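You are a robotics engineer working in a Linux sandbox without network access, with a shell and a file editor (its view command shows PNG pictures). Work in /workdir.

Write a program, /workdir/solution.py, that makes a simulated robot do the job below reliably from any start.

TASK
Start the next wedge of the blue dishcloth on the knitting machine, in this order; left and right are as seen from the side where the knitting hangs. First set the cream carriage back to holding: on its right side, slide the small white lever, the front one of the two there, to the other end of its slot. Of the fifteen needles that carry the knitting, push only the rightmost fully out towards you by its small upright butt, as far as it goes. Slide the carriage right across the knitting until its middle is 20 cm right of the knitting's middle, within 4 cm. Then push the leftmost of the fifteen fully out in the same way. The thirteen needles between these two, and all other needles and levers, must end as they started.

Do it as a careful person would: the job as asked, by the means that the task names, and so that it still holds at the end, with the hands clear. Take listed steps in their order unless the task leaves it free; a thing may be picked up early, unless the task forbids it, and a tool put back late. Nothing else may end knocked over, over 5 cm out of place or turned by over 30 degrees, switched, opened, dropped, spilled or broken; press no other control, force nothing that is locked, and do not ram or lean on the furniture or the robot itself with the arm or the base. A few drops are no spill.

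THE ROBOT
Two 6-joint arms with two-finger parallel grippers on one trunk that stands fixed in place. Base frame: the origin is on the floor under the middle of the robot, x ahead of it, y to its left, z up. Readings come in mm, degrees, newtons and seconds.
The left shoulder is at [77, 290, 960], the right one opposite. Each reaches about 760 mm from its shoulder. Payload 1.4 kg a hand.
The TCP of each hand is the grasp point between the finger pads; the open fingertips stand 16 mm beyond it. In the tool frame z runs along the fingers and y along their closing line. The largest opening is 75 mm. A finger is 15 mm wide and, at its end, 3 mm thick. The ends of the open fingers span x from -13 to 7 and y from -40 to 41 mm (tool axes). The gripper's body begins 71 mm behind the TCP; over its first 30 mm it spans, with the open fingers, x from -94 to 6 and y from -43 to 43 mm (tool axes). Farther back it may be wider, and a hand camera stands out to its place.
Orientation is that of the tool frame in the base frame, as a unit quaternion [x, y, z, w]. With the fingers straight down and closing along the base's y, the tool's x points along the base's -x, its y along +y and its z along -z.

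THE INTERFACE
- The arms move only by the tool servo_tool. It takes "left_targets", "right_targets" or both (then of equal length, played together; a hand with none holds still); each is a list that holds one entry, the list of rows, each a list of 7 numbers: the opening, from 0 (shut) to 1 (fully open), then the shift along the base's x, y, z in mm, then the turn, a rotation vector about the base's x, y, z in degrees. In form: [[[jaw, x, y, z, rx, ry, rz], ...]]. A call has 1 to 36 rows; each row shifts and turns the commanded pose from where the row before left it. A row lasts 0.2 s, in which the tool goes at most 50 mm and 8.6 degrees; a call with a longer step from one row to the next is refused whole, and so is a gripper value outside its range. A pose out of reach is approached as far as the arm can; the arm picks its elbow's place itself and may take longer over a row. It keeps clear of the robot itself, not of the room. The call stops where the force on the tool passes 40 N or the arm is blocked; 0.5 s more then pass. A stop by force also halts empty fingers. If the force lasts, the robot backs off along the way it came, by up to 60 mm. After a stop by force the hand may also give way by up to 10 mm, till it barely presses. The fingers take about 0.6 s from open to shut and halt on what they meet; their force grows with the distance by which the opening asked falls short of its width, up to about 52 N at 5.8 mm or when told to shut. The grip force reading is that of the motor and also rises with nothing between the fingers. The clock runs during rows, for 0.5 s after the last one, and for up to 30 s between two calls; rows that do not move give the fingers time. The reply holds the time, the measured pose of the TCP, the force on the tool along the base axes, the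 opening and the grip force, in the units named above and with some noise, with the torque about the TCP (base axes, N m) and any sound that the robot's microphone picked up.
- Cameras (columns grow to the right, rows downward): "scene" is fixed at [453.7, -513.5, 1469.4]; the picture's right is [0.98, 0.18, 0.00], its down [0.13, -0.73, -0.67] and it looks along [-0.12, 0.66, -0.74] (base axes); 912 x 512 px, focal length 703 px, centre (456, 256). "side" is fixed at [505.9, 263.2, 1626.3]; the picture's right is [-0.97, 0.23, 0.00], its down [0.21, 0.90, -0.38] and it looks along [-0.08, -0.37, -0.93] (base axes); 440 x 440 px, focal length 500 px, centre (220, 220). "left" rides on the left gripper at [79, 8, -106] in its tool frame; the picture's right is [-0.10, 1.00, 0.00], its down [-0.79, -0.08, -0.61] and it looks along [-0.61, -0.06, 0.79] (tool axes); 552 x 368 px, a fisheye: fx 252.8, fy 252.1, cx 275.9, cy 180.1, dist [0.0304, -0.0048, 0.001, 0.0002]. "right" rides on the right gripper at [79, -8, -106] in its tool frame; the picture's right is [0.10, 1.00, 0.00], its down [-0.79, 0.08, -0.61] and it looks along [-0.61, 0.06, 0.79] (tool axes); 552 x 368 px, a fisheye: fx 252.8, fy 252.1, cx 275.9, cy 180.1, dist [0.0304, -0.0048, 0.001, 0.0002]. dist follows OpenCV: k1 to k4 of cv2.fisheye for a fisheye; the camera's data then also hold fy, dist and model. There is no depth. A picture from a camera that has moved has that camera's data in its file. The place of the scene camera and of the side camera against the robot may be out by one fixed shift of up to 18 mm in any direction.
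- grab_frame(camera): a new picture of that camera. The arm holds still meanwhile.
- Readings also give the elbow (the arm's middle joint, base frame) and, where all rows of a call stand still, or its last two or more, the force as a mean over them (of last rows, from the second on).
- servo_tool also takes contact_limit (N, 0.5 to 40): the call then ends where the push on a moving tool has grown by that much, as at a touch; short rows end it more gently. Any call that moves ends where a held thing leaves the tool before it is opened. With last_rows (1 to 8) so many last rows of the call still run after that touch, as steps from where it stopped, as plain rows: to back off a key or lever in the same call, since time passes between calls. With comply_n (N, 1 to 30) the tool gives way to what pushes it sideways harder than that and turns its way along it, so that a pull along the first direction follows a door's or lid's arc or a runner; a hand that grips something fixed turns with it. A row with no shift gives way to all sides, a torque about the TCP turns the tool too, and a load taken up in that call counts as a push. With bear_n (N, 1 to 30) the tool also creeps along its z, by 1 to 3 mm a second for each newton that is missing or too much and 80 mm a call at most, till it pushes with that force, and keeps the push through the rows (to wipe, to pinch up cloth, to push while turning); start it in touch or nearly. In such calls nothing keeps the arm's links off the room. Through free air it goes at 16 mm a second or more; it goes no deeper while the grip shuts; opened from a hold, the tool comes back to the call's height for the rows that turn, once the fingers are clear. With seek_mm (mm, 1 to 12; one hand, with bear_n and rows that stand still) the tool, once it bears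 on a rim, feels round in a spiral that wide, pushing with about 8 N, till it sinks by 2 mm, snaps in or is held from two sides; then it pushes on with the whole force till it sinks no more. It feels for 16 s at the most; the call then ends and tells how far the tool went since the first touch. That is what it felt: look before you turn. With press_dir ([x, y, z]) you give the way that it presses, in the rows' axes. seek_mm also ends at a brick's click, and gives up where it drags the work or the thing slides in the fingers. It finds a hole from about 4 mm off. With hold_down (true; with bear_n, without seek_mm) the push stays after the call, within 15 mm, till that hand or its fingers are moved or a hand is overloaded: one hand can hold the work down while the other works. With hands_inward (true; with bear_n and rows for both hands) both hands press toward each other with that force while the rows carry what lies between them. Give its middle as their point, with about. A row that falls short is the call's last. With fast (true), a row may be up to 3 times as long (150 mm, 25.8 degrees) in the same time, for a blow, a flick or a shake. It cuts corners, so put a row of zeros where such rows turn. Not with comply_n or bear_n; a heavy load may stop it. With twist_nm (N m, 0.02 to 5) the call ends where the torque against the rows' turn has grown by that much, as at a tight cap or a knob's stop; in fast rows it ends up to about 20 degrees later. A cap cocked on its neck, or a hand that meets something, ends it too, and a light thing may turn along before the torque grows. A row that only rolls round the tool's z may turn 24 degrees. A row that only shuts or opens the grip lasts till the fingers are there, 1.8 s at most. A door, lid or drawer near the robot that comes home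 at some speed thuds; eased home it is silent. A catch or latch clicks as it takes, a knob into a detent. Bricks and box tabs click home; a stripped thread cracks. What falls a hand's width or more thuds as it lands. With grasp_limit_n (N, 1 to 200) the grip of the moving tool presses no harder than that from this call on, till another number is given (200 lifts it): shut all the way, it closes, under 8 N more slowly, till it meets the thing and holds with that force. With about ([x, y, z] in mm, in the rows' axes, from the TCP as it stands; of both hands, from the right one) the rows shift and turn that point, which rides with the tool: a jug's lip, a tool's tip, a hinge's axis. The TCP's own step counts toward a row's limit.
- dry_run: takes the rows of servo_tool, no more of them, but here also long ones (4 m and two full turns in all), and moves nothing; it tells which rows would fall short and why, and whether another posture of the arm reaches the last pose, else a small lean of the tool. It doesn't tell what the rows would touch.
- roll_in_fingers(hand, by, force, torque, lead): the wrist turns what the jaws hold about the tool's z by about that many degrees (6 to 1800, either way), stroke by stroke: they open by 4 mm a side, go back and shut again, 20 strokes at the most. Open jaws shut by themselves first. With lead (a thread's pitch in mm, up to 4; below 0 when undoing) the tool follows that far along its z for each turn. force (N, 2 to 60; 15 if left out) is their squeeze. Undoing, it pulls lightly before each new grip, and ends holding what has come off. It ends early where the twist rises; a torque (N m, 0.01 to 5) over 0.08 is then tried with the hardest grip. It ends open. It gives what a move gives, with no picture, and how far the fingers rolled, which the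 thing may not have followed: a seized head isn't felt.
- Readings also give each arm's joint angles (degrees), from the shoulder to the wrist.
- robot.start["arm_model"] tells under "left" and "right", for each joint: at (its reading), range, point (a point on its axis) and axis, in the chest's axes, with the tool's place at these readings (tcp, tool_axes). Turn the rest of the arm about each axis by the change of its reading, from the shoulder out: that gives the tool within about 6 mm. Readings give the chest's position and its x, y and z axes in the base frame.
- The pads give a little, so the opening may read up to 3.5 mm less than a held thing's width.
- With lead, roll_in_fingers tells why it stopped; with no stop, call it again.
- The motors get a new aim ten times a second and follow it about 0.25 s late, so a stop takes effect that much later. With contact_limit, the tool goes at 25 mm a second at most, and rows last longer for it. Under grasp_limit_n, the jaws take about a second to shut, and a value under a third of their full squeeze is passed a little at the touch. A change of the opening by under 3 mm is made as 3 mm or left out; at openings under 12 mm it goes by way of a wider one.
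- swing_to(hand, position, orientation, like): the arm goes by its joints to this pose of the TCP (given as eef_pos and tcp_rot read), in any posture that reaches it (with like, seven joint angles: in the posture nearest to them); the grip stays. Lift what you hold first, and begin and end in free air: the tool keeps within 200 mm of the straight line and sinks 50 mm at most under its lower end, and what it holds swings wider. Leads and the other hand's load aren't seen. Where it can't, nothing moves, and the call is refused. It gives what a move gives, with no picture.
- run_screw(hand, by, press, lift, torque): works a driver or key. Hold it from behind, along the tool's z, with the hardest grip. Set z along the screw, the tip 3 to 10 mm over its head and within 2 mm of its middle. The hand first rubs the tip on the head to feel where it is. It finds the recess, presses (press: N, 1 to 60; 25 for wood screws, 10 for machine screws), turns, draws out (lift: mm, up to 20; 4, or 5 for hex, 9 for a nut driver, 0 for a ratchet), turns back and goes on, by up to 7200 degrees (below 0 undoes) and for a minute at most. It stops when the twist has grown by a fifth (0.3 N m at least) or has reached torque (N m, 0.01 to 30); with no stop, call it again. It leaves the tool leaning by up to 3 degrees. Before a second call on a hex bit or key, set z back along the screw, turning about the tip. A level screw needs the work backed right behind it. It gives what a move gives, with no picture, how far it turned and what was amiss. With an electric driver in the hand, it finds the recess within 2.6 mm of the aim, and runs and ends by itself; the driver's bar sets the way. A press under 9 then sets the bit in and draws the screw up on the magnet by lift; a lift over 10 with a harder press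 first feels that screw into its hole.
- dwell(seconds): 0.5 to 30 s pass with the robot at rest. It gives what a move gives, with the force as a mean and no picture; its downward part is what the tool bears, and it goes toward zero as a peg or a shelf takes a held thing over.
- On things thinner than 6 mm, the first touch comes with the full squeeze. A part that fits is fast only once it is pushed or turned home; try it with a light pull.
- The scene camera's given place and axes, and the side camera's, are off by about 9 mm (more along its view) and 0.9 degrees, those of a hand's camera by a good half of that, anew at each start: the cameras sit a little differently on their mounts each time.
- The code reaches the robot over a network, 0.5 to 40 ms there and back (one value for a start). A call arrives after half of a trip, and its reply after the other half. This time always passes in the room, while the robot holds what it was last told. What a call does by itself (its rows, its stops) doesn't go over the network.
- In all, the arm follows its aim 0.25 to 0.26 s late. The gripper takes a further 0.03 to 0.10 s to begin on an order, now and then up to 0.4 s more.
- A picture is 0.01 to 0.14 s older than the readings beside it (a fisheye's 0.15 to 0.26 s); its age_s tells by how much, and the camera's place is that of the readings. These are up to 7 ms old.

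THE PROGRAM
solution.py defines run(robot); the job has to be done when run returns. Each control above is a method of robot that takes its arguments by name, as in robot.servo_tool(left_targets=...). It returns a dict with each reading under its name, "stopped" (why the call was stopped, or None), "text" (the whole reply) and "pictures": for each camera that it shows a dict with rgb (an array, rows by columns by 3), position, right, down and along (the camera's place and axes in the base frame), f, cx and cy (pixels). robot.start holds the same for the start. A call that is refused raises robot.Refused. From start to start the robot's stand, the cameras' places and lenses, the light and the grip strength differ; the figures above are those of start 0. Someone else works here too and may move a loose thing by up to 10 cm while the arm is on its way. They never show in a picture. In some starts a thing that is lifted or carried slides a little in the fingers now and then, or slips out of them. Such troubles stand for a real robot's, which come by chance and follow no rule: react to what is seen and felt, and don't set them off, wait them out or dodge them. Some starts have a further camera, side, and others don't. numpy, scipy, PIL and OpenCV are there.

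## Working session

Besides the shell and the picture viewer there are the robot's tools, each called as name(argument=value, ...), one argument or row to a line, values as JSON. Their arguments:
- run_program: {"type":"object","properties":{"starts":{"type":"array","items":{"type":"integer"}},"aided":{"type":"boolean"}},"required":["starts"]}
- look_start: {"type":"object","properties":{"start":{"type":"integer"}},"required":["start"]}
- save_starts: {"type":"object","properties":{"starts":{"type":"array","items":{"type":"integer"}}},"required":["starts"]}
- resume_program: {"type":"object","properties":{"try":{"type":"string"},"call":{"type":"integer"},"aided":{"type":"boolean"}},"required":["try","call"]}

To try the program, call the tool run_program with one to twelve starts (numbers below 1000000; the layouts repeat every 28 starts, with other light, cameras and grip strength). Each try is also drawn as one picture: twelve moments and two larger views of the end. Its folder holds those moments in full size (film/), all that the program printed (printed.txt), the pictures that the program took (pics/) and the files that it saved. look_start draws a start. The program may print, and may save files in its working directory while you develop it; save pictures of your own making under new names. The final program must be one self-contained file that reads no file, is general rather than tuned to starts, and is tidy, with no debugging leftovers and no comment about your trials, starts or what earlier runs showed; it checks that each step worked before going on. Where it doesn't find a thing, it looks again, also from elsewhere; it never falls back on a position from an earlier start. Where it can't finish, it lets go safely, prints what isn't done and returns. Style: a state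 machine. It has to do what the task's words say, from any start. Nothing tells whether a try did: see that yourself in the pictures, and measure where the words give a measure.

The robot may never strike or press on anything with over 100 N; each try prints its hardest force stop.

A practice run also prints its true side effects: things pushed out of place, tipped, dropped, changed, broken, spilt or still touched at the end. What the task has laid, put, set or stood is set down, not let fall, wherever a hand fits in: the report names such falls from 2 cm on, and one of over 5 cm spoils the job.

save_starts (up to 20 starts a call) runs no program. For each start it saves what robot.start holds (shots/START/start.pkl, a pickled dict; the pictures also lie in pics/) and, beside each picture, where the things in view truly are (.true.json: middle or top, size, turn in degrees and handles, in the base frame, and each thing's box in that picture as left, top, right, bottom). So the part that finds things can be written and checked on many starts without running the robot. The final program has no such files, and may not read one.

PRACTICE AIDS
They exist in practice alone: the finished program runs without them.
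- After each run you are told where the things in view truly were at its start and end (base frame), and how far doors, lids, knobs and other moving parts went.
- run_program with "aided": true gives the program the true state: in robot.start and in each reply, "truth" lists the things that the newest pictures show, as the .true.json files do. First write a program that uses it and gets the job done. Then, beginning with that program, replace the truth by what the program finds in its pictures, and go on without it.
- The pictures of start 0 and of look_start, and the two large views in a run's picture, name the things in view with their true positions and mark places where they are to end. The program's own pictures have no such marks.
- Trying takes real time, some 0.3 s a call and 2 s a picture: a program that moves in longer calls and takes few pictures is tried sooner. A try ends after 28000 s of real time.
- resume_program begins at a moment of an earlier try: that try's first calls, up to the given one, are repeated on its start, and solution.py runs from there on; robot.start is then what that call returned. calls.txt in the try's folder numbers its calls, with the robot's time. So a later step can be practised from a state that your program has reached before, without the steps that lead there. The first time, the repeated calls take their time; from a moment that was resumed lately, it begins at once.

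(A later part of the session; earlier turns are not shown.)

run_program(
  starts=[30101,41202,52303,63404,74505,85606,96707,107808,118909,120010,131111,142212],
)

```text
start 30101: the program ran to its end; ended at 164 s after 105 calls; force stops 0; side effects: none; picture: runs/030_start30101/film.png
truly, at the start (base frame, mm): right hold lever middle [524.0, 197.0, 805.0], slid to 13.0 (shut 0.0, open 13.0); first left needle middle [533.0, 3.0, 795.0], slid to 22.2 (shut 0.0, open 70.0); carriage middle [494.0, 276.0, 813.0], slid to -276.0 (shut -440.0, open 440.0); fifteenth left needle middle [533.0, 94.0, 795.0], slid to 22.5 (shut 0.0, open 70.0); stitch dial middle [501.0, 276.0, 834.0], turned to 120.0 degrees (shut 0.0, open 240.0); carriage handle middle [537.0, 276.0, 861.0], turned to 0.0 degrees (shut 0.0, open 80.0); right slip lever middle [563.0, 177.0, 816.0], slid to 0.0 (shut 0.0, open 13.0); left hold lever middle [537.0, 354.0, 805.0], slid to 0.0 (shut 0.0, open 13.0); twenty-sixth left needle middle [556.0, 166.0, 795.0], slid to 0.0 (shut 0.0, open 70.0); twenty-first left needle middle [556.0, 133.0, 795.0], slid to 0.0 (shut 0.0, open 70.0); twentieth left needle middle [556.0, 127.0, 795.0], slid to 0.0 (shut 0.0, open 70.0); fourteenth left needle middle [533.0, 88.0, 795.0], slid to 22.2 (shut 0.0, open 70.0); nineteenth left needle middle [556.0, 120.0, 795.0], slid to 0.0 (shut 0.0, open 70.0); eighteenth left needle middle [556.0, 114.0, 795.0], slid to 0.0 (shut 0.0, open 70.0); thirteenth left needle middle [533.0, 81.0, 795.0], slid to 22.2 (shut 0.0, open 70.0); seventeenth left needle middle [556.0, 107.0, 795.0], slid to 0.0 (shut 0.0, open 70.0)
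truly, at the end (base frame, mm): right hold lever middle [537.0, -224.0, 805.0], slid to 0.0 (shut 0.0, open 13.0); first left needle middle [486.0, 3.0, 795.0], slid to 69.5 (shut 0.0, open 70.0); carriage middle [494.0, -146.0, 813.0], slid to 145.6 (shut -440.0, open 440.0); fifteenth left needle middle [486.0, 94.0, 795.0], slid to 69.3 (shut 0.0, open 70.0); fifteenth left needle latch middle [421.0, 94.0, 790.0], turned to 16.3 degrees (shut 14.0, open 172.0); tenth left needle latch middle [468.0, 62.0, 790.0], turned to 16.9 degrees (shut 14.0, open 172.0); ninth left needle latch middle [468.0, 55.0, 790.0], turned to 16.4 degrees (shut 14.0, open 172.0); eighth left needle latch middle [468.0, 49.0, 790.0], turned to 17.1 degrees (shut 14.0, open 172.0); seventh left needle latch middle [468.0, 42.0, 790.0], turned to 17.0 degrees (shut 14.0, open 172.0); sixth left needle latch middle [468.0, 36.0, 790.0], turned to 17.2 degrees (shut 14.0, open 172.0); fifth left needle latch middle [468.0, 29.0, 790.0], turned to 16.4 degrees (shut 14.0, open 172.0); fourth left needle latch middle [468.0, 23.0, 790.0], turned to 16.3 degrees (shut 14.0, open 172.0); third left needle latch middle [468.0, 16.0, 790.0], turned to 16.8 degrees (shut 14.0, open 172.0); knitting middle [457.0, 48.0, 756.0], its own corners [[449.0, 75.0, 718.0], [458.0, -3.0, 745.0], [458.0, 0.0, 781.0], [458.0, 96.0, 781.0]], 20% lying open; second left needle latch middle [468.0, 10.0, 790.0], turned to 17.1 degrees (shut 14.0, open 172.0); fourteenth left needle middle [533.0, 88.0, 795.0], slid to 22.2 (shut 0.0, open 70.0)
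truly, parts that move: right hold lever slides from 0 (shut) to 13 (open) mm: 13 at the start, -0 to 13 on the way, 0 at the end; first left needle slides from 0 (shut) to 70 (open) mm: 22.2 at the start, 22.2 to 69.5 on the way, 69.5 at the end; carriage slides from -440 (shut) to 440 (open) mm: -276 at the start, -276.2 to 145.6 on the way, 145.6 at the end; fifteenth left needle slides from 0 (shut) to 70 (open) mm: 22.5 at the start, 22.1 to 69.5 on the way, 69.3 at the end; stitch dial turns from 0 (shut) to 240 (open) degrees: 120 at the start, 120 to 120 on the way, 120 at the end; carriage handle turns from 0 (shut) to 80 (open) degrees: 0 at the start, 0 to 0 on the way, 0 at the end; right slip lever slides from 0 (shut) to 13 (open) mm: 0 at the start, 0 to 0 on the way, 0 at the end; left hold lever slides from 0 (shut) to 13 (open) mm: 0 at the start, 0 to 0 on the way, 0 at the end
The next wedge is started.

start 41202: the program ran to its end; ended at 160 s after 97 calls; force stops 0; side effects: none; picture: runs/030_start41202/film.png
truly, at the start (base frame, mm): right hold lever middle [524.0, 147.0, 805.0], slid to 13.0 (shut 0.0, open 13.0); first left needle middle [533.0, -47.0, 795.0], slid to 22.2 (shut 0.0, open 70.0); carriage middle [494.0, 226.0, 813.0], slid to -276.0 (shut -440.0, open 440.0); fifteenth left needle middle [533.0, 44.0, 795.0], slid to 22.5 (shut 0.0, open 70.0); stitch dial middle [501.0, 226.0, 834.0], turned to 120.0 degrees (shut 0.0, open 240.0); carriage handle middle [537.0, 226.0, 861.0], turned to 0.0 degrees (shut 0.0, open 80.0); knitting middle [457.0, -2.0, 756.0], its own corners [[449.0, 25.0, 718.0], [458.0, -53.0, 745.0], [458.0, -50.0, 781.0], [458.0, 46.0, 781.0]], 20% lying open; fourteenth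 right needle middle [556.0, -138.0, 795.0], slid to 0.0 (shut 0.0, open 70.0); fifteenth right needle middle [556.0, -144.0, 795.0], slid to 0.0 (shut 0.0, open 70.0); thirteenth right needle middle [556.0, -131.0, 795.0], slid to 0.0 (shut 0.0, open 70.0); sixteenth right needle middle [556.0, -151.0, 795.0], slid to 0.0 (shut 0.0, open 70.0); twelfth right needle middle [556.0, -125.0, 795.0], slid to 0.0 (shut 0.0, open 70.0); seventeenth right needle middle [556.0, -157.0, 795.0], slid to 0.0 (shut 0.0, open 70.0); eleventh right needle middle [556.0, -118.0, 795.0], slid to 0.0 (shut 0.0, open 70.0); tenth right needle middle [556.0, -112.0, 795.0], slid to 0.0 (shut 0.0, open 70.0); third left needle middle [533.0, -34.0, 795.0], slid to 22.2 (shut 0.0, open 70.0)
truly, at the end (base frame, mm): right hold lever middle [537.0, -269.0, 805.0], slid to 0.0 (shut 0.0, open 13.0); first left needle middle [486.0, -47.0, 795.0], slid to 69.5 (shut 0.0, open 70.0); carriage middle [494.0, -191.0, 813.0], slid to 140.7 (shut -440.0, open 440.0); fifteenth left needle middle [486.0, 44.0, 795.0], slid to 69.5 (shut 0.0, open 70.0); fifteenth left needle latch middle [421.0, 44.0, 790.0], turned to 16.3 degrees (shut 14.0, open 172.0); eleventh left needle latch middle [468.0, 18.0, 790.0], turned to 17.0 degrees (shut 14.0, open 172.0); ninth left needle latch middle [468.0, 5.0, 790.0], turned to 16.4 degrees (shut 14.0, open 172.0); eighth left needle latch middle [468.0, -1.0, 790.0], turned to 17.1 degrees (shut 14.0, open 172.0); seventh left needle latch middle [468.0, -8.0, 790.0], turned to 17.1 degrees (shut 14.0, open 172.0); sixth left needle latch middle [468.0, -14.0, 790.0], turned to 14.7 degrees (shut 14.0, open 172.0); fifth left needle latch middle [468.0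, -21.0, 790.0], turned to 16.3 degrees (shut 14.0, open 172.0); first left needle latch middle [430.0, -47.0, 790.0], turned to 169.5 degrees (shut 14.0, open 172.0); twenty-eighth left needle middle [556.0, 129.0, 795.0], slid to 0.0 (shut 0.0, open 70.0); twenty-seventh left needle middle [556.0, 122.0, 795.0], slid to 0.0 (shut 0.0, open 70.0); fourth left needle latch middle [468.0, -27.0, 790.0], turned to 16.3 degrees (shut 14.0, open 172.0); twenty-sixth left needle middle [556.0, 116.0, 795.0], slid to 0.0 (shut 0.0, open 70.0)
truly, parts that move: right hold lever slides from 0 (shut) to 13 (open) mm: 13 at the start, -0 to 13 on the way, 0 at the end; first left needle slides from 0 (shut) to 70 (open) mm: 22.2 at the start, 22.2 to 69.5 on the way, 69.5 at the end; carriage slides from -440 (shut) to 440 (open) mm: -276 at the start, -276.1 to 140.7 on the way, 140.7 at the end; fifteenth left needle slides from 0 (shut) to 70 (open) mm: 22.5 at the start, 22.1 to 69.5 on the way, 69.5 at the end; stitch dial turns from 0 (shut) to 240 (open) degrees: 120 at the start, 120 to 120 on the way, 120 at the end; carriage handle turns from 0 (shut) to 80 (open) degrees: 0 at the start, 0 to 0 on the way, 0 at the end; fourteenth right needle slides from 0 (shut) to 70 (open) mm: 0 at the start, 0 to 0 on the way, 0 at the end; fifteenth right needle slides from 0 (shut) to 70 (open) mm: 0 at the start, 0 to 0 on the way, 0 at the end
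The next wedge is started.

start 52303: the program ran to its end; ended at 153 s after 95 calls; force stops 0; side effects: none; picture: runs/030_start52303/film.png
truly, at the start (base frame, mm): right hold lever middle [524.0, 147.0, 805.0], slid to 13.0 (shut 0.0, open 13.0); first left needle middle [533.0, -47.0, 795.0], slid to 22.2 (shut 0.0, open 70.0); carriage middle [494.0, 226.0, 813.0], slid to -276.0 (shut -440.0, open 440.0); stitch dial middle [501.0, 226.0, 834.0], turned to 120.0 degrees (shut 0.0, open 240.0); carriage handle middle [537.0, 226.0, 861.0], turned to 0.0 degrees (shut 0.0, open 80.0); left hold lever middle [537.0, 304.0, 805.0], slid to 0.0 (shut 0.0, open 13.0); right slip lever middle [563.0, 127.0, 816.0], slid to 0.0 (shut 0.0, open 13.0); sixteenth left needle middle [556.0, 51.0, 795.0], slid to 0.0 (shut 0.0, open 70.0); knitting middle [457.0, -2.0, 756.0], its own corners [[449.0, 25.0, 718.0], [458.0, -53.0, 745.0], [458.0, -50.0, 781.0], [458.0, 46.0, 781.0]], 20% lying open; tenth left needle middle [533.0, 12.0, 795.0], slid to 22.2 (shut 0.0, open 70.0); ninth left needle middle [533.0, 5.0, 795.0], slid to 22.2 (shut 0.0, open 70.0); eighth left needle middle [533.0, -1.0, 795.0], slid to 22.2 (shut 0.0, open 70.0); sixth left needle middle [533.0, -14.0, 795.0], slid to 22.2 (shut 0.0, open 70.0); fifth left needle middle [533.0, -21.0, 795.0], slid to 22.2 (shut 0.0, open 70.0); fourth left needle middle [533.0, -27.0, 795.0], slid to 22.2 (shut 0.0, open 70.0); third left needle middle [533.0, -34.0, 795.0], slid to 22.2 (shut 0.0, open 70.0)
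truly, at the end (base frame, mm): first left needle middle [486.0, -47.0, 795.0], slid to 69.4 (shut 0.0, open 70.0); carriage middle [494.0, -184.0, 813.0], slid to 134.0 (shut -440.0, open 440.0); fifteenth left needle middle [486.0, 44.0, 795.0], slid to 69.5 (shut 0.0, open 70.0); fifteenth left needle latch middle [421.0, 44.0, 790.0], turned to 16.3 degrees (shut 14.0, open 172.0); twelfth left needle latch middle [468.0, 25.0, 790.0], turned to 16.4 degrees (shut 14.0, open 172.0); eleventh left needle latch middle [468.0, 18.0, 790.0], turned to 17.0 degrees (shut 14.0, open 172.0); tenth left needle latch middle [468.0, 12.0, 790.0], turned to 17.0 degrees (shut 14.0, open 172.0); ninth left needle latch middle [468.0, 5.0, 790.0], turned to 16.4 degrees (shut 14.0, open 172.0); eighth left needle latch middle [468.0, -1.0, 790.0], turned to 17.0 degrees (shut 14.0, open 172.0); seventh left needle latch middle [468.0, -8.0, 790.0], turned to 17.0 degrees (shut 14.0, open 172.0); sixth left needle latch middle [468.0, -14.0, 790.0], turned to 14.6 degrees (shut 14.0, open 172.0); fifth left needle latch middle [468.0, -21.0, 790.0], turned to 16.3 degrees (shut 14.0, open 172.0); first left needle latch middle [430.0, -47.0, 790.0], turned to 169.5 degrees (shut 14.0, open 172.0); fourth left needle latch middle [468.0, -27.0, 790.0], turned to 16.4 degrees (shut 14.0, open 172.0); knitting middle [457.0, -2.0, 756.0], its own corners [[449.0, 25.0, 718.0], [458.0, -53.0, 745.0], [458.0, -50.0, 781.0], [458.0, 46.0, 781.0]], 20% lying open; third left needle latch middle [468.0, -34.0, 790.0], turned to 16.4 degrees (shut 14.0, open 172.0)
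truly, parts that move: right hold lever slides from 0 (shut) to 13 (open) mm: 13 at the start, -0 to 13 on the way, 0 at the end; first left needle slides from 0 (shut) to 70 (open) mm: 22.2 at the start, 22.2 to 69.5 on the way, 69.4 at the end; carriage slides from -440 (shut) to 440 (open) mm: -276 at the start, -276.2 to 134 on the way, 134 at the end; stitch dial turns from 0 (shut) to 240 (open) degrees: 120 at the start, 120 to 120 on the way, 120 at the end; carriage handle turns from 0 (shut) to 80 (open) degrees: 0 at the start, 0 to 0 on the way, 0 at the end; left hold lever slides from 0 (shut) to 13 (open) mm: 0 at the start, 0 to 0 on the way, 0 at the end; right slip lever slides from 0 (shut) to 13 (open) mm: 0 at the start, 0 to 0 on the way, 0 at the end; sixteenth left needle slides from 0 (shut) to 70 (open) mm: 0 at the start, 0 to 0 on the way, 0 at the end
The next wedge is started.

start 63404: the program ran to its end; ended at 183 s after 111 calls; force stops 0; side effects: none; picture: runs/030_start63404/film.png
truly, at the start (base frame, mm): right hold lever middle [574.0, 147.0, 805.0], slid to 13.0 (shut 0.0, open 13.0); first left needle middle [583.0, -47.0, 795.0], slid to 22.2 (shut 0.0, open 70.0); carriage middle [544.0, 226.0, 813.0], slid to -276.0 (shut -440.0, open 440.0); stitch dial middle [551.0, 226.0, 834.0], turned to 120.0 degrees (shut 0.0, open 240.0); carriage handle middle [587.0, 226.0, 861.0], turned to 0.0 degrees (shut 0.0, open 80.0); knitting middle [507.0, -2.0, 756.0], its own corners [[499.0, 25.0, 718.0], [508.0, -53.0, 745.0], [508.0, -50.0, 781.0], [508.0, 46.0, 781.0]], 20% lying open; right slip lever middle [613.0, 127.0, 816.0], slid to 0.0 (shut 0.0, open 13.0); fourteenth left needle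 middle [583.0, 38.0, 795.0], slid to 22.2 (shut 0.0, open 70.0); thirteenth left needle middle [583.0, 31.0, 795.0], slid to 22.2 (shut 0.0, open 70.0); twenty-fifth left needle middle [606.0, 109.0, 795.0], slid to 0.0 (shut 0.0, open 70.0); twenty-fourth left needle middle [606.0, 103.0, 795.0], slid to 0.0 (shut 0.0, open 70.0); twenty-third left needle middle [606.0, 96.0, 795.0], slid to 0.0 (shut 0.0, open 70.0); twelfth left needle middle [583.0, 25.0, 795.0], slid to 22.2 (shut 0.0, open 70.0); twenty-second left needle middle [606.0, 90.0, 795.0], slid to 0.0 (shut 0.0, open 70.0); twenty-first left needle middle [606.0, 83.0, 795.0], slid to 0.0 (shut 0.0, open 70.0); eleventh left needle middle [583.0, 18.0, 795.0], slid to 22.2 (shut 0.0, open 70.0)
truly, at the end (base frame, mm): first left needle middle [536.0, -47.0, 795.0], slid to 69.5 (shut 0.0, open 70.0); carriage middle [544.0, -180.0, 813.0], slid to 130.1 (shut -440.0, open 440.0); fifteenth left needle middle [536.0, 44.0, 795.0], slid to 69.5 (shut 0.0, open 70.0); fifteenth left needle latch middle [471.0, 44.0, 790.0], turned to 16.3 degrees (shut 14.0, open 172.0); tenth left needle latch middle [518.0, 12.0, 790.0], turned to 17.1 degrees (shut 14.0, open 172.0); ninth left needle latch middle [518.0, 5.0, 790.0], turned to 16.4 degrees (shut 14.0, open 172.0); eighth left needle latch middle [518.0, -1.0, 790.0], turned to 17.2 degrees (shut 14.0, open 172.0); seventh left needle latch middle [518.0, -8.0, 790.0], turned to 17.1 degrees (shut 14.0, open 172.0); sixth left needle latch middle [518.0, -14.0, 790.0], turned to 14.6 degrees (shut 14.0, open 172.0); fifth left needle latch middle [518.0, -21.0, 790.0], turned to 16.4 degrees (shut 14.0, open 172.0); first left needle latch middle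 [480.0, -47.0, 790.0], turned to 169.5 degrees (shut 14.0, open 172.0); fourth left needle latch middle [518.0, -27.0, 790.0], turned to 16.4 degrees (shut 14.0, open 172.0); knitting middle [507.0, -2.0, 756.0], its own corners [[499.0, 25.0, 718.0], [508.0, -53.0, 745.0], [508.0, -50.0, 781.0], [508.0, 46.0, 781.0]], 20% lying open; third left needle latch middle [518.0, -34.0, 790.0], turned to 16.4 degrees (shut 14.0, open 172.0); fourteenth left needle middle [583.0, 38.0, 795.0], slid to 22.2 (shut 0.0, open 70.0); twenty-fifth left needle middle [606.0, 109.0, 795.0], slid to 0.0 (shut 0.0, open 70.0)
truly, parts that move: right hold lever slides from 0 (shut) to 13 (open) mm: 13 at the start, -0 to 13 on the way, 0 at the end; first left needle slides from 0 (shut) to 70 (open) mm: 22.2 at the start, 22.2 to 69.5 on the way, 69.5 at the end; carriage slides from -440 (shut) to 440 (open) mm: -276 at the start, -276.2 to 130.1 on the way, 130.1 at the end; stitch dial turns from 0 (shut) to 240 (open) degrees: 120 at the start, 120 to 120 on the way, 120 at the end; carriage handle turns from 0 (shut) to 80 (open) degrees: 0 at the start, 0 to 0 on the way, 0 at the end; right slip lever slides from 0 (shut) to 13 (open) mm: 0 at the start, 0 to 0 on the way, 0 at the end; fourteenth left needle slides from 0 (shut) to 70 (open) mm: 22.2 at the start, 22.2 to 22.2 on the way, 22.2 at the end; thirteenth left needle slides from 0 (shut) to 70 (open) mm: 22.2 at the start, 22.2 to 22.2 on the way, 22.2 at the end
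The next wedge is started.

start 74505: the program ran to its end; ended at 174 s after 108 calls; force stops 0; side effects: none; picture: runs/030_start74505/film.png
truly, at the start (base frame, mm): right hold lever middle [524.0, 147.0, 805.0], slid to 13.0 (shut 0.0, open 13.0); first left needle middle [533.0, -47.0, 795.0], slid to 22.2 (shut 0.0, open 70.0); carriage middle [494.0, 226.0, 813.0], slid to -276.0 (shut -440.0, open 440.0); fifteenth left needle middle [533.0, 44.0, 795.0], slid to 22.5 (shut 0.0, open 70.0); stitch dial middle [501.0, 226.0, 834.0], turned to 120.0 degrees (shut 0.0, open 240.0); carriage handle middle [537.0, 226.0, 861.0], turned to 0.0 degrees (shut 0.0, open 80.0); right slip lever middle [563.0, 127.0, 816.0], slid to 0.0 (shut 0.0, open 13.0); twenty-eighth left needle middle [556.0, 129.0, 795.0], slid to 0.0 (shut 0.0, open 70.0); twenty-seventh left needle middle [556.0, 122.0, 795.0], slid to 0.0 (shut 0.0, open 70.0); twenty-sixth left needle middle [556.0, 116.0, 795.0], slid to 0.0 (shut 0.0, open 70.0); twenty-fifth left needle middle [556.0, 109.0, 795.0], slid to 0.0 (shut 0.0, open 70.0); twenty-fourth left needle middle [556.0, 103.0, 795.0], slid to 0.0 (shut 0.0, open 70.0); twenty-third left needle middle [556.0, 96.0, 795.0], slid to 0.0 (shut 0.0, open 70.0); twenty-second left needle middle [556.0, 90.0, 795.0], slid to 0.0 (shut 0.0, open 70.0); twenty-first left needle middle [556.0, 83.0, 795.0], slid to 0.0 (shut 0.0, open 70.0); knitting middle [457.0, -2.0, 756.0], its own corners [[449.0, 25.0, 718.0], [458.0, -53.0, 745.0], [458.0, -50.0, 781.0], [458.0, 46.0, 781.0]], 20% lying open
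truly, at the end (base frame, mm): right hold lever middle [537.0, -274.0, 805.0], slid to 0.0 (shut 0.0, open 13.0); first left needle middle [486.0, -47.0, 795.0], slid to 69.4 (shut 0.0, open 70.0); carriage middle [494.0, -196.0, 813.0], slid to 145.6 (shut -440.0, open 440.0); fifteenth left needle middle [486.0, 44.0, 795.0], slid to 69.2 (shut 0.0, open 70.0); fifteenth left needle latch middle [421.0, 44.0, 790.0], turned to 16.3 degrees (shut 14.0, open 172.0); ninth left needle latch middle [468.0, 5.0, 790.0], turned to 16.4 degrees (shut 14.0, open 172.0); eighth left needle latch middle [468.0, -1.0, 790.0], turned to 17.0 degrees (shut 14.0, open 172.0); seventh left needle latch middle [468.0, -8.0, 790.0], turned to 17.0 degrees (shut 14.0, open 172.0); sixth left needle latch middle [468.0, -14.0, 790.0], turned to 16.4 degrees (shut 14.0, open 172.0); fifth left needle latch middle [468.0, -21.0, 790.0], turned to 16.4 degrees (shut 14.0, open 172.0); first left needle latch middle [430.0, -47.0, 790.0], turned to 169.5 degrees (shut 14.0, open 172.0); fourth left needle latch middle [468.0, -27.0, 790.0], turned to 16.3 degrees (shut 14.0, open 172.0); knitting middle [457.0, -2.0, 756.0], its own corners [[449.0, 25.0, 718.0], [458.0, -53.0, 745.0], [458.0, -50.0, 781.0], [458.0, 46.0, 781.0]], 20% lying open; third left needle latch middle [468.0, -34.0, 790.0], turned to 16.8 degrees (shut 14.0, open 172.0); fourteenth left needle middle [533.0, 38.0, 795.0], slid to 22.2 (shut 0.0, open 70.0); twenty-eighth left needle middle [556.0, 129.0, 795.0], slid to 0.0 (shut 0.0, open 70.0)
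truly, parts that move: right hold lever slides from 0 (shut) to 13 (open) mm: 13 at the start, -0 to 13 on the way, 0 at the end; first left needle slides from 0 (shut) to 70 (open) mm: 22.2 at the start, 22.2 to 69.5 on the way, 69.4 at the end; carriage slides from -440 (shut) to 440 (open) mm: -276 at the start, -276.1 to 145.6 on the way, 145.6 at the end; fifteenth left needle slides from 0 (shut) to 70 (open) mm: 22.5 at the start, 22.1 to 69.5 on the way, 69.2 at the end; stitch dial turns from 0 (shut) to 240 (open) degrees: 120 at the start, 120 to 120 on the way, 120 at the end; carriage handle turns from 0 (shut) to 80 (open) degrees: 0 at the start, 0 to 0 on the way, 0 at the end; right slip lever slides from 0 (shut) to 13 (open) mm: 0 at the start, 0 to 0 on the way, 0 at the end; twenty-eighth left needle slides from 0 (shut) to 70 (open) mm: 0 at the start, 0 to 0 on the way, 0 at the end
The next wedge is started.

start 85606: the program ran to its end; ended at 156 s after 96 calls; force stops 0; side effects: none; picture: runs/030_start85606/film.png
truly, at the start (base frame, mm): right hold lever middle [524.0, 197.0, 805.0], slid to 13.0 (shut 0.0, open 13.0); first left needle middle [533.0, 3.0, 795.0], slid to 22.2 (shut 0.0, open 70.0); carriage middle [494.0, 276.0, 813.0], slid to -276.0 (shut -440.0, open 440.0); fifteenth left needle middle [533.0, 94.0, 795.0], slid to 22.5 (shut 0.0, open 70.0); stitch dial middle [501.0, 276.0, 834.0], turned to 120.0 degrees (shut 0.0, open 240.0); carriage handle middle [537.0, 276.0, 861.0], turned to 0.0 degrees (shut 0.0, open 80.0); right slip lever middle [563.0, 177.0, 816.0], slid to 0.0 (shut 0.0, open 13.0); twenty-eighth left needle middle [556.0, 179.0, 795.0], slid to 0.0 (shut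 0.0, open 70.0); twenty-seventh left needle middle [556.0, 172.0, 795.0], slid to 0.0 (shut 0.0, open 70.0); twenty-sixth left needle middle [556.0, 166.0, 795.0], slid to 0.0 (shut 0.0, open 70.0); twenty-fifth left needle middle [556.0, 159.0, 795.0], slid to 0.0 (shut 0.0, open 70.0); left hold lever middle [537.0, 354.0, 805.0], slid to 0.0 (shut 0.0, open 13.0); twenty-fourth left needle middle [556.0, 153.0, 795.0], slid to 0.0 (shut 0.0, open 70.0); twenty-third left needle middle [556.0, 146.0, 795.0], slid to 0.0 (shut 0.0, open 70.0); twenty-second left needle middle [556.0, 140.0, 795.0], slid to 0.0 (shut 0.0, open 70.0); twenty-first left needle middle [556.0, 133.0, 795.0], slid to 0.0 (shut 0.0, open 70.0)
truly, at the end (base frame, mm): right hold lever middle [537.0, -220.0, 805.0], slid to 0.0 (shut 0.0, open 13.0); first left needle middle [486.0, 3.0, 795.0], slid to 69.5 (shut 0.0, open 70.0); carriage middle [494.0, -141.0, 813.0], slid to 141.0 (shut -440.0, open 440.0); fifteenth left needle middle [486.0, 94.0, 795.0], slid to 69.5 (shut 0.0, open 70.0); fifteenth left needle latch middle [421.0, 94.0, 790.0], turned to 16.3 degrees (shut 14.0, open 172.0); twelfth left needle latch middle [468.0, 75.0, 790.0], turned to 16.4 degrees (shut 14.0, open 172.0); eleventh left needle latch middle [468.0, 68.0, 790.0], turned to 17.0 degrees (shut 14.0, open 172.0); tenth left needle latch middle [468.0, 62.0, 790.0], turned to 16.9 degrees (shut 14.0, open 172.0); ninth left needle latch middle [468.0, 55.0, 790.0], turned to 16.4 degrees (shut 14.0, open 172.0); eighth left needle latch middle [468.0, 49.0, 790.0], turned to 17.1 degrees (shut 14.0, open 172.0); seventh left needle latch middle [468.0, 42.0, 790.0], turned to 17.0 degrees (shut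 14.0, open 172.0); sixth left needle latch middle [468.0, 36.0, 790.0], turned to 14.6 degrees (shut 14.0, open 172.0); fifth left needle latch middle [468.0, 29.0, 790.0], turned to 16.4 degrees (shut 14.0, open 172.0); first left needle latch middle [430.0, 3.0, 790.0], turned to 169.6 degrees (shut 14.0, open 172.0); fourth left needle latch middle [468.0, 23.0, 790.0], turned to 16.3 degrees (shut 14.0, open 172.0); third left needle latch middle [468.0, 16.0, 790.0], turned to 16.3 degrees (shut 14.0, open 172.0)
truly, parts that move: right hold lever slides from 0 (shut) to 13 (open) mm: 13 at the start, -0 to 13 on the way, 0 at the end; first left needle slides from 0 (shut) to 70 (open) mm: 22.2 at the start, 22.2 to 69.5 on the way, 69.5 at the end; carriage slides from -440 (shut) to 440 (open) mm: -276 at the start, -276.1 to 141 on the way, 141 at the end; fifteenth left needle slides from 0 (shut) to 70 (open) mm: 22.5 at the start, 22.1 to 69.5 on the way, 69.5 at the end; stitch dial turns from 0 (shut) to 240 (open) degrees: 120 at the start, 120 to 120 on the way, 120 at the end; carriage handle turns from 0 (shut) to 80 (open) degrees: 0 at the start, 0 to 0 on the way, 0 at the end; right slip lever slides from 0 (shut) to 13 (open) mm: 0 at the start, 0 to 0 on the way, 0 at the end; twenty-eighth left needle slides from 0 (shut) to 70 (open) mm: 0 at the start, 0 to 0 on the way, 0 at the end
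The next wedge is started.

start 96707: the program ran to its end; ended at 157 s after 99 calls; force stops 0; side effects: none; picture: runs/030_start96707/film.png
truly, at the start (base frame, mm): right hold lever middle [524.0, 147.0, 805.0], slid to 13.0 (shut 0.0, open 13.0); first left needle middle [533.0, -47.0, 795.0], slid to 22.2 (shut 0.0, open 70.0); carriage middle [494.0, 226.0, 813.0], slid to -276.0 (shut -440.0, open 440.0); fifteenth left needle middle [533.0, 44.0, 795.0], slid to 22.5 (shut 0.0, open 70.0); stitch dial middle [501.0, 226.0, 834.0], turned to 120.0 degrees (shut 0.0, open 240.0); carriage handle middle [537.0, 226.0, 861.0], turned to 0.0 degrees (shut 0.0, open 80.0); left hold lever middle [537.0, 304.0, 805.0], slid to 0.0 (shut 0.0, open 13.0); right slip lever middle [563.0, 127.0, 816.0], slid to 0.0 (shut 0.0, open 13.0); twenty-eighth left needle middle [556.0, 129.0, 795.0], slid to 0.0 (shut 0.0, open 70.0); twenty-seventh left needle middle [556.0, 122.0, 795.0], slid to 0.0 (shut 0.0, open 70.0); twenty-sixth left needle middle [556.0, 116.0, 795.0], slid to 0.0 (shut 0.0, open 70.0); knitting middle [457.0, -2.0, 756.0], its own corners [[449.0, 25.0, 718.0], [458.0, -53.0, 745.0], [458.0, -50.0, 781.0], [458.0, 46.0, 781.0]], 20% lying open; twenty-fifth left needle middle [556.0, 109.0, 795.0], slid to 0.0 (shut 0.0, open 70.0); twenty-fourth left needle middle [556.0, 103.0, 795.0], slid to 0.0 (shut 0.0, open 70.0); fifteenth right needle middle [556.0, -144.0, 795.0], slid to 0.0 (shut 0.0, open 70.0); fourteenth right needle middle [556.0, -138.0, 795.0], slid to 0.0 (shut 0.0, open 70.0)
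truly, at the end (base frame, mm): first left needle middle [486.0, -47.0, 795.0], slid to 69.3 (shut 0.0, open 70.0); carriage middle [494.0, -185.0, 813.0], slid to 135.0 (shut -440.0, open 440.0); fifteenth left needle middle [486.0, 44.0, 795.0], slid to 69.5 (shut 0.0, open 70.0); fifteenth left needle latch middle [421.0, 44.0, 790.0], turned to 16.3 degrees (shut 14.0, open 172.0); tenth left needle latch middle [468.0, 12.0, 790.0], turned to 16.9 degrees (shut 14.0, open 172.0); eighth left needle latch middle [468.0, -1.0, 790.0], turned to 17.1 degrees (shut 14.0, open 172.0); seventh left needle latch middle [468.0, -8.0, 790.0], turned to 17.1 degrees (shut 14.0, open 172.0); sixth left needle latch middle [468.0, -14.0, 790.0], turned to 14.6 degrees (shut 14.0, open 172.0); fifth left needle latch middle [468.0, -21.0, 790.0], turned to 16.3 degrees (shut 14.0, open 172.0); first left needle latch middle [430.0, -47.0, 790.0], turned to 169.5 degrees (shut 14.0, open 172.0); fourth left needle latch middle [468.0, -27.0, 790.0], turned to 16.4 degrees (shut 14.0, open 172.0); fourteenth left needle middle [533.0, 38.0, 795.0], slid to 22.1 (shut 0.0, open 70.0); knitting middle [457.0, -2.0, 756.0], its own corners [[449.0, 25.0, 718.0], [458.0, -53.0, 745.0], [458.0, -50.0, 781.0], [458.0, 46.0, 781.0]], 20% lying open; third left needle latch middle [468.0, -34.0, 790.0], turned to 16.9 degrees (shut 14.0, open 172.0); twenty-eighth left needle middle [556.0, 129.0, 795.0], slid to 0.0 (shut 0.0, open 70.0); twenty-seventh left needle middle [556.0, 122.0, 795.0], slid to 0.0 (shut 0.0, open 70.0)
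truly, parts that move: right hold lever slides from 0 (shut) to 13 (open) mm: 13 at the start, -0 to 13 on the way, 0 at the end; first left needle slides from 0 (shut) to 70 (open) mm: 22.2 at the start, 22.2 to 69.5 on the way, 69.3 at the end; carriage slides from -440 (shut) to 440 (open) mm: -276 at the start, -276.1 to 135 on the way, 135 at the end; fifteenth left needle slides from 0 (shut) to 70 (open) mm: 22.5 at the start, 22.1 to 69.5 on the way, 69.5 at the end; stitch dial turns from 0 (shut) to 240 (open) degrees: 120 at the start, 120 to 120 on the way, 120 at the end; carriage handle turns from 0 (shut) to 80 (open) degrees: 0 at the start, 0 to 0 on the way, 0 at the end; left hold lever slides from 0 (shut) to 13 (open) mm: 0 at the start, 0 to 0 on the way, 0 at the end; right slip lever slides from 0 (shut) to 13 (open) mm: 0 at the start, 0 to 0 on the way, 0 at the end
The next wedge is started.

start 107808: the program ran to its end; ended at 156 s after 96 calls; force stops 0; side effects: none; picture: runs/030_start107808/film.png
truly, at the start (base frame, mm): right hold lever middle [524.0, 147.0, 805.0], slid to 13.0 (shut 0.0, open 13.0); first left needle middle [533.0, -47.0, 795.0], slid to 22.2 (shut 0.0, open 70.0); carriage middle [494.0, 226.0, 813.0], slid to -276.0 (shut -440.0, open 440.0); stitch dial middle [501.0, 226.0, 834.0], turned to 120.0 degrees (shut 0.0, open 240.0); carriage handle middle [537.0, 226.0, 861.0], turned to 0.0 degrees (shut 0.0, open 80.0); right slip lever middle [563.0, 127.0, 816.0], slid to 0.0 (shut 0.0, open 13.0); sixteenth left needle middle [556.0, 51.0, 795.0], slid to 0.0 (shut 0.0, open 70.0); knitting middle [457.0, -2.0, 756.0], its own corners [[449.0, 25.0, 718.0], [458.0,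 -53.0, 745.0], [458.0, -50.0, 781.0], [458.0, 46.0, 781.0]], 20% lying open; fourth left needle middle [533.0, -27.0, 795.0], slid to 22.2 (shut 0.0, open 70.0); cast-on comb middle [456.0, -30.0, 720.0], turned -90.0 degrees; fourth right needle middle [556.0, -73.0, 795.0], slid to 0.0 (shut 0.0, open 70.0); fifth right needle middle [556.0, -79.0, 795.0], slid to 0.0 (shut 0.0, open 70.0); third right needle middle [556.0, -66.0, 795.0], slid to 0.0 (shut 0.0, open 70.0); sixth right needle middle [556.0, -86.0, 795.0], slid to 0.0 (shut 0.0, open 70.0); second right needle middle [556.0, -60.0, 795.0], slid to 0.0 (shut 0.0, open 70.0); seventh right needle middle [556.0, -92.0, 795.0], slid to 0.0 (shut 0.0, open 70.0)
truly, at the end (base frame, mm): first left needle middle [486.0, -47.0, 795.0], slid to 69.5 (shut 0.0, open 70.0); carriage middle [494.0, -185.0, 813.0], slid to 134.9 (shut -440.0, open 440.0); fifteenth left needle middle [486.0, 44.0, 795.0], slid to 69.5 (shut 0.0, open 70.0); fifteenth left needle latch middle [421.0, 44.0, 790.0], turned to 16.3 degrees (shut 14.0, open 172.0); tenth left needle latch middle [468.0, 12.0, 790.0], turned to 16.9 degrees (shut 14.0, open 172.0); ninth left needle latch middle [468.0, 5.0, 790.0], turned to 16.4 degrees (shut 14.0, open 172.0); eighth left needle latch middle [468.0, -1.0, 790.0], turned to 17.1 degrees (shut 14.0, open 172.0); seventh left needle latch middle [468.0, -8.0, 790.0], turned to 17.0 degrees (shut 14.0, open 172.0); sixth left needle latch middle [468.0, -14.0, 790.0], turned to 14.7 degrees (shut 14.0, open 172.0); fifth left needle latch middle [468.0, -21.0, 790.0], turned to 16.4 degrees (shut 14.0, open 172.0); first left needle latch middle [430.0, -47.0, 790.0], turned to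 169.5 degrees (shut 14.0, open 172.0); fourth left needle latch middle [468.0, -27.0, 790.0], turned to 16.3 degrees (shut 14.0, open 172.0); knitting middle [457.0, -2.0, 756.0], its own corners [[449.0, 25.0, 718.0], [458.0, -53.0, 745.0], [458.0, -50.0, 781.0], [458.0, 46.0, 781.0]], 20% lying open; third left needle latch middle [468.0, -34.0, 790.0], turned to 16.9 degrees (shut 14.0, open 172.0); fourteenth left needle middle [533.0, 38.0, 795.0], slid to 22.2 (shut 0.0, open 70.0); thirteenth left needle middle [533.0, 31.0, 795.0], slid to 22.2 (shut 0.0, open 70.0)
truly, parts that move: right hold lever slides from 0 (shut) to 13 (open) mm: 13 at the start, -0 to 13 on the way, 0 at the end; first left needle slides from 0 (shut) to 70 (open) mm: 22.2 at the start, 22.2 to 69.5 on the way, 69.5 at the end; carriage slides from -440 (shut) to 440 (open) mm: -276 at the start, -276.2 to 134.9 on the way, 134.9 at the end; stitch dial turns from 0 (shut) to 240 (open) degrees: 120 at the start, 120 to 120 on the way, 120 at the end; carriage handle turns from 0 (shut) to 80 (open) degrees: 0 at the start, 0 to 0 on the way, 0 at the end; right slip lever slides from 0 (shut) to 13 (open) mm: 0 at the start, 0 to 0 on the way, 0 at the end; sixteenth left needle slides from 0 (shut) to 70 (open) mm: 0 at the start, 0 to 0 on the way, 0 at the end; fourth left needle slides from 0 (shut) to 70 (open) mm: 22.2 at the start, 22.2 to 22.2 on the way, 22.2 at the end
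The next wedge is started.

start 118909: the program ran to its end; ended at 160 s after 97 calls; force stops 0; side effects: none; picture: runs/030_start118909/film.png
truly, at the start (base frame, mm): right hold lever middle [524.0, 147.0, 805.0], slid to 13.0 (shut 0.0, open 13.0); first left needle middle [533.0, -47.0, 795.0], slid to 22.2 (shut 0.0, open 70.0); carriage middle [494.0, 226.0, 813.0], slid to -276.0 (shut -440.0, open 440.0); fifteenth left needle middle [533.0, 44.0, 795.0], slid to 22.5 (shut 0.0, open 70.0); stitch dial middle [501.0, 226.0, 834.0], turned to 120.0 degrees (shut 0.0, open 240.0); carriage handle middle [537.0, 226.0, 861.0], turned to 0.0 degrees (shut 0.0, open 80.0); knitting middle [457.0, -2.0, 756.0], its own corners [[449.0, 25.0, 718.0], [458.0, -53.0, 745.0], [458.0, -50.0, 781.0], [458.0, 46.0, 781.0]], 20% lying open; second left needle middle [533.0, -40.0, 795.0], slid to 22.2 (shut 0.0, open 70.0); third left needle middle [533.0, -34.0, 795.0], slid to 22.2 (shut 0.0, open 70.0); fourth left needle middle [533.0, -27.0, 795.0], slid to 22.2 (shut 0.0, open 70.0); fifth left needle middle [533.0, -21.0, 795.0], slid to 22.2 (shut 0.0, open 70.0); sixth left needle middle [533.0, -14.0, 795.0], slid to 22.2 (shut 0.0, open 70.0); seventh left needle middle [533.0, -8.0, 795.0], slid to 22.2 (shut 0.0, open 70.0); eighth left needle middle [533.0, -1.0, 795.0], slid to 22.2 (shut 0.0, open 70.0); cast-on comb middle [456.0, -30.0, 720.0], turned -90.0 degrees; ninth left needle middle [533.0, 5.0, 795.0], slid to 22.2 (shut 0.0, open 70.0)
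truly, at the end (base frame, mm): right hold lever middle [537.0, -281.0, 805.0], slid to 0.0 (shut 0.0, open 13.0); first left needle middle [486.0, -47.0, 795.0], slid to 69.2 (shut 0.0, open 70.0); carriage middle [494.0, -202.0, 813.0], slid to 152.4 (shut -440.0, open 440.0); fifteenth left needle middle [486.0, 44.0, 795.0], slid to 69.5 (shut 0.0, open 70.0); fifteenth left needle latch middle [421.0, 44.0, 790.0], turned to 16.2 degrees (shut 14.0, open 172.0); twelfth left needle latch middle [468.0, 25.0, 790.0], turned to 16.4 degrees (shut 14.0, open 172.0); eleventh left needle latch middle [468.0, 18.0, 790.0], turned to 16.9 degrees (shut 14.0, open 172.0); tenth left needle latch middle [468.0, 12.0, 790.0], turned to 17.1 degrees (shut 14.0, open 172.0); ninth left needle latch middle [468.0, 5.0, 790.0], turned to 16.4 degrees (shut 14.0, open 172.0); eighth left needle latch middle [468.0, -1.0, 790.0], turned to 17.0 degrees (shut 14.0, open 172.0); seventh left needle latch middle [468.0, -8.0, 790.0], turned to 17.0 degrees (shut 14.0, open 172.0); sixth left needle latch middle [468.0, -14.0, 790.0], turned to 14.7 degrees (shut 14.0, open 172.0); fifth left needle latch middle [468.0, -21.0, 790.0], turned to 16.4 degrees (shut 14.0, open 172.0); first left needle latch middle [430.0, -47.0, 790.0], turned to 169.5 degrees (shut 14.0, open 172.0); fourth left needle latch middle [468.0, -27.0, 790.0], turned to 16.4 degrees (shut 14.0, open 172.0); fourteenth left needle middle [533.0, 38.0, 795.0], slid to 22.2 (shut 0.0, open 70.0)
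truly, parts that move: right hold lever slides from 0 (shut) to 13 (open) mm: 13 at the start, -0 to 13 on the way, 0 at the end; first left needle slides from 0 (shut) to 70 (open) mm: 22.2 at the start, 22.2 to 69.5 on the way, 69.2 at the end; carriage slides from -440 (shut) to 440 (open) mm: -276 at the start, -276.2 to 152.4 on the way, 152.4 at the end; fifteenth left needle slides from 0 (shut) to 70 (open) mm: 22.5 at the start, 19.6 to 69.5 on the way, 69.5 at the end; stitch dial turns from 0 (shut) to 240 (open) degrees: 120 at the start, 120 to 120 on the way, 120 at the end; carriage handle turns from 0 (shut) to 80 (open) degrees: 0 at the start, 0 to 0 on the way, 0 at the end; second left needle slides from 0 (shut) to 70 (open) mm: 22.2 at the start, 22.1 to 22.2 on the way, 22.1 at the end; third left needle slides from 0 (shut) to 70 (open) mm: 22.2 at the start, 22.1 to 22.2 on the way, 22.1 at the end
The next wedge is started.

start 120010: the program ran to its end; ended at 152 s after 93 calls; force stops 0; side effects: none; picture: runs/030_start120010/film.png
truly, at the start (base frame, mm): right hold lever middle [524.0, 147.0, 805.0], slid to 13.0 (shut 0.0, open 13.0); first left needle middle [533.0, -47.0, 795.0], slid to 22.2 (shut 0.0, open 70.0); carriage middle [494.0, 226.0, 813.0], slid to -276.0 (shut -440.0, open 440.0); fifteenth left needle middle [533.0, 44.0, 795.0], slid to 22.5 (shut 0.0, open 70.0); stitch dial middle [501.0, 226.0, 834.0], turned to 120.0 degrees (shut 0.0, open 240.0); carriage handle middle [537.0, 226.0, 861.0], turned to 0.0 degrees (shut 0.0, open 80.0); knitting middle [457.0, -2.0, 756.0], its own corners [[449.0, 25.0, 718.0], [458.0, -53.0, 745.0], [458.0, -50.0, 781.0], [458.0, 46.0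, 781.0]], 20% lying open; left hold lever middle [537.0, 305.0, 805.0], slid to 0.0 (shut 0.0, open 13.0); right slip lever middle [563.0, 127.0, 816.0], slid to 0.0 (shut 0.0, open 13.0); second left needle middle [533.0, -40.0, 795.0], slid to 22.2 (shut 0.0, open 70.0); third left needle middle [533.0, -34.0, 795.0], slid to 22.2 (shut 0.0, open 70.0); twenty-eighth left needle middle [556.0, 129.0, 795.0], slid to 0.0 (shut 0.0, open 70.0); fourth left needle middle [533.0, -27.0, 795.0], slid to 22.2 (shut 0.0, open 70.0); twenty-seventh left needle middle [556.0, 122.0, 795.0], slid to 0.0 (shut 0.0, open 70.0); twenty-sixth left needle middle [556.0, 116.0, 795.0], slid to 0.0 (shut 0.0, open 70.0); fifth left needle middle [533.0, -21.0, 795.0], slid to 22.2 (shut 0.0, open 70.0)
truly, at the end (base frame, mm): right hold lever middle [537.0, -269.0, 805.0], slid to 0.0 (shut 0.0, open 13.0); first left needle middle [486.0, -47.0, 795.0], slid to 69.5 (shut 0.0, open 70.0); carriage middle [494.0, -190.0, 813.0], slid to 139.9 (shut -440.0, open 440.0); fifteenth left needle middle [486.0, 44.0, 795.0], slid to 69.5 (shut 0.0, open 70.0); fifteenth left needle latch middle [421.0, 44.0, 790.0], turned to 16.3 degrees (shut 14.0, open 172.0); eleventh left needle latch middle [468.0, 18.0, 790.0], turned to 17.0 degrees (shut 14.0, open 172.0); tenth left needle latch middle [468.0, 12.0, 790.0], turned to 16.9 degrees (shut 14.0, open 172.0); ninth left needle latch middle [468.0, 5.0, 790.0], turned to 16.4 degrees (shut 14.0, open 172.0); eighth left needle latch middle [468.0, -1.0, 790.0], turned to 17.1 degrees (shut 14.0, open 172.0); seventh left needle latch middle [468.0, -8.0, 790.0], turned to 17.0 degrees (shut 14.0, open 172.0); sixth left needle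 latch middle [468.0, -14.0, 790.0], turned to 14.7 degrees (shut 14.0, open 172.0); fifth left needle latch middle [468.0, -21.0, 790.0], turned to 16.4 degrees (shut 14.0, open 172.0); first left needle latch middle [430.0, -47.0, 790.0], turned to 169.6 degrees (shut 14.0, open 172.0); fourth left needle latch middle [468.0, -27.0, 790.0], turned to 16.3 degrees (shut 14.0, open 172.0); knitting middle [457.0, -2.0, 756.0], its own corners [[449.0, 25.0, 718.0], [458.0, -53.0, 745.0], [458.0, -50.0, 781.0], [458.0, 46.0, 781.0]], 20% lying open; third left needle latch middle [468.0, -34.0, 790.0], turned to 16.9 degrees (shut 14.0, open 172.0)
truly, parts that move: right hold lever slides from 0 (shut) to 13 (open) mm: 13 at the start, -0 to 13 on the way, 0 at the end; first left needle slides from 0 (shut) to 70 (open) mm: 22.2 at the start, 22.2 to 69.5 on the way, 69.5 at the end; carriage slides from -440 (shut) to 440 (open) mm: -276 at the start, -276.1 to 139.9 on the way, 139.9 at the end; fifteenth left needle slides from 0 (shut) to 70 (open) mm: 22.5 at the start, 22.2 to 69.5 on the way, 69.5 at the end; stitch dial turns from 0 (shut) to 240 (open) degrees: 120 at the start, 120 to 120 on the way, 120 at the end; carriage handle turns from 0 (shut) to 80 (open) degrees: 0 at the start, 0 to 0 on the way, 0 at the end; left hold lever slides from 0 (shut) to 13 (open) mm: 0 at the start, 0 to 0 on the way, 0 at the end; right slip lever slides from 0 (shut) to 13 (open) mm: 0 at the start, 0 to 0 on the way, 0 at the end
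The next wedge is started.

start 131111: the program ran to its end; ended at 156 s after 98 calls; force stops 0; side effects: none; picture: runs/030_start131111/film.png
truly, at the start (base frame, mm): right hold lever middle [574.0, 147.0, 805.0], slid to 13.0 (shut 0.0, open 13.0); first left needle middle [583.0, -47.0, 795.0], slid to 22.2 (shut 0.0, open 70.0); carriage middle [544.0, 226.0, 813.0], slid to -276.0 (shut -440.0, open 440.0); fifteenth left needle middle [583.0, 44.0, 795.0], slid to 22.5 (shut 0.0, open 70.0); knitting middle [507.0, -2.0, 756.0], its own corners [[499.0, 25.0, 718.0], [508.0, -53.0, 745.0], [508.0, -50.0, 781.0], [508.0, 46.0, 781.0]], 20% lying open; cast-on comb middle [506.0, -30.0, 720.0], turned -90.0 degrees; second left needle middle [583.0, -40.0, 795.0], slid to 22.2 (shut 0.0, open 70.0); third left needle middle [583.0, -34.0, 795.0], slid to 22.2 (shut 0.0, open 70.0); fourth left needle middle [583.0, -27.0, 795.0], slid to 22.2 (shut 0.0, open 70.0); fourteenth right needle middle [606.0, -138.0, 795.0], slid to 0.0 (shut 0.0, open 70.0); thirteenth right needle middle [606.0, -131.0, 795.0], slid to 0.0 (shut 0.0, open 70.0); fifteenth right needle middle [606.0, -144.0, 795.0], slid to 0.0 (shut 0.0, open 70.0); twelfth right needle middle [606.0, -125.0, 795.0], slid to 0.0 (shut 0.0, open 70.0); sixteenth right needle middle [606.0, -151.0, 795.0], slid to 0.0 (shut 0.0, open 70.0); eleventh right needle middle [606.0, -118.0, 795.0], slid to 0.0 (shut 0.0, open 70.0); fifth left needle middle [583.0, -21.0, 795.0], slid to 22.2 (shut 0.0, open 70.0)
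truly, at the end (base frame, mm): right hold lever middle [587.0, -258.0, 805.0], slid to 0.0 (shut 0.0, open 13.0); first left needle middle [536.0, -47.0, 795.0], slid to 69.5 (shut 0.0, open 70.0); carriage middle [544.0, -180.0, 813.0], slid to 129.6 (shut -440.0, open 440.0); fifteenth left needle middle [536.0, 44.0, 795.0], slid to 69.5 (shut 0.0, open 70.0); fifteenth left needle latch middle [471.0, 44.0, 790.0], turned to 16.3 degrees (shut 14.0, open 172.0); tenth left needle latch middle [518.0, 12.0, 790.0], turned to 17.1 degrees (shut 14.0, open 172.0); ninth left needle latch middle [518.0, 5.0, 790.0], turned to 16.4 degrees (shut 14.0, open 172.0); eighth left needle latch middle [518.0, -1.0, 790.0], turned to 17.1 degrees (shut 14.0, open 172.0); seventh left needle latch middle [518.0, -8.0, 790.0], turned to 17.1 degrees (shut 14.0, open 172.0); sixth left needle latch middle [518.0, -14.0, 790.0], turned to 14.7 degrees (shut 14.0, open 172.0); fifth left needle latch middle [518.0, -21.0, 790.0], turned to 16.4 degrees (shut 14.0, open 172.0); first left needle latch middle [480.0, -47.0, 790.0], turned to 169.5 degrees (shut 14.0, open 172.0); fourth left needle latch middle [518.0, -27.0, 790.0], turned to 16.9 degrees (shut 14.0, open 172.0); third left needle latch middle [518.0, -34.0, 790.0], turned to 16.4 degrees (shut 14.0, open 172.0); knitting middle [507.0, -2.0, 756.0], its own corners [[499.0, 25.0, 718.0], [508.0, -53.0, 745.0], [508.0, -50.0, 781.0], [508.0, 46.0, 781.0]], 20% lying open; second left needle latch middle [518.0, -40.0, 790.0], turned to 17.2 degrees (shut 14.0, open 172.0)
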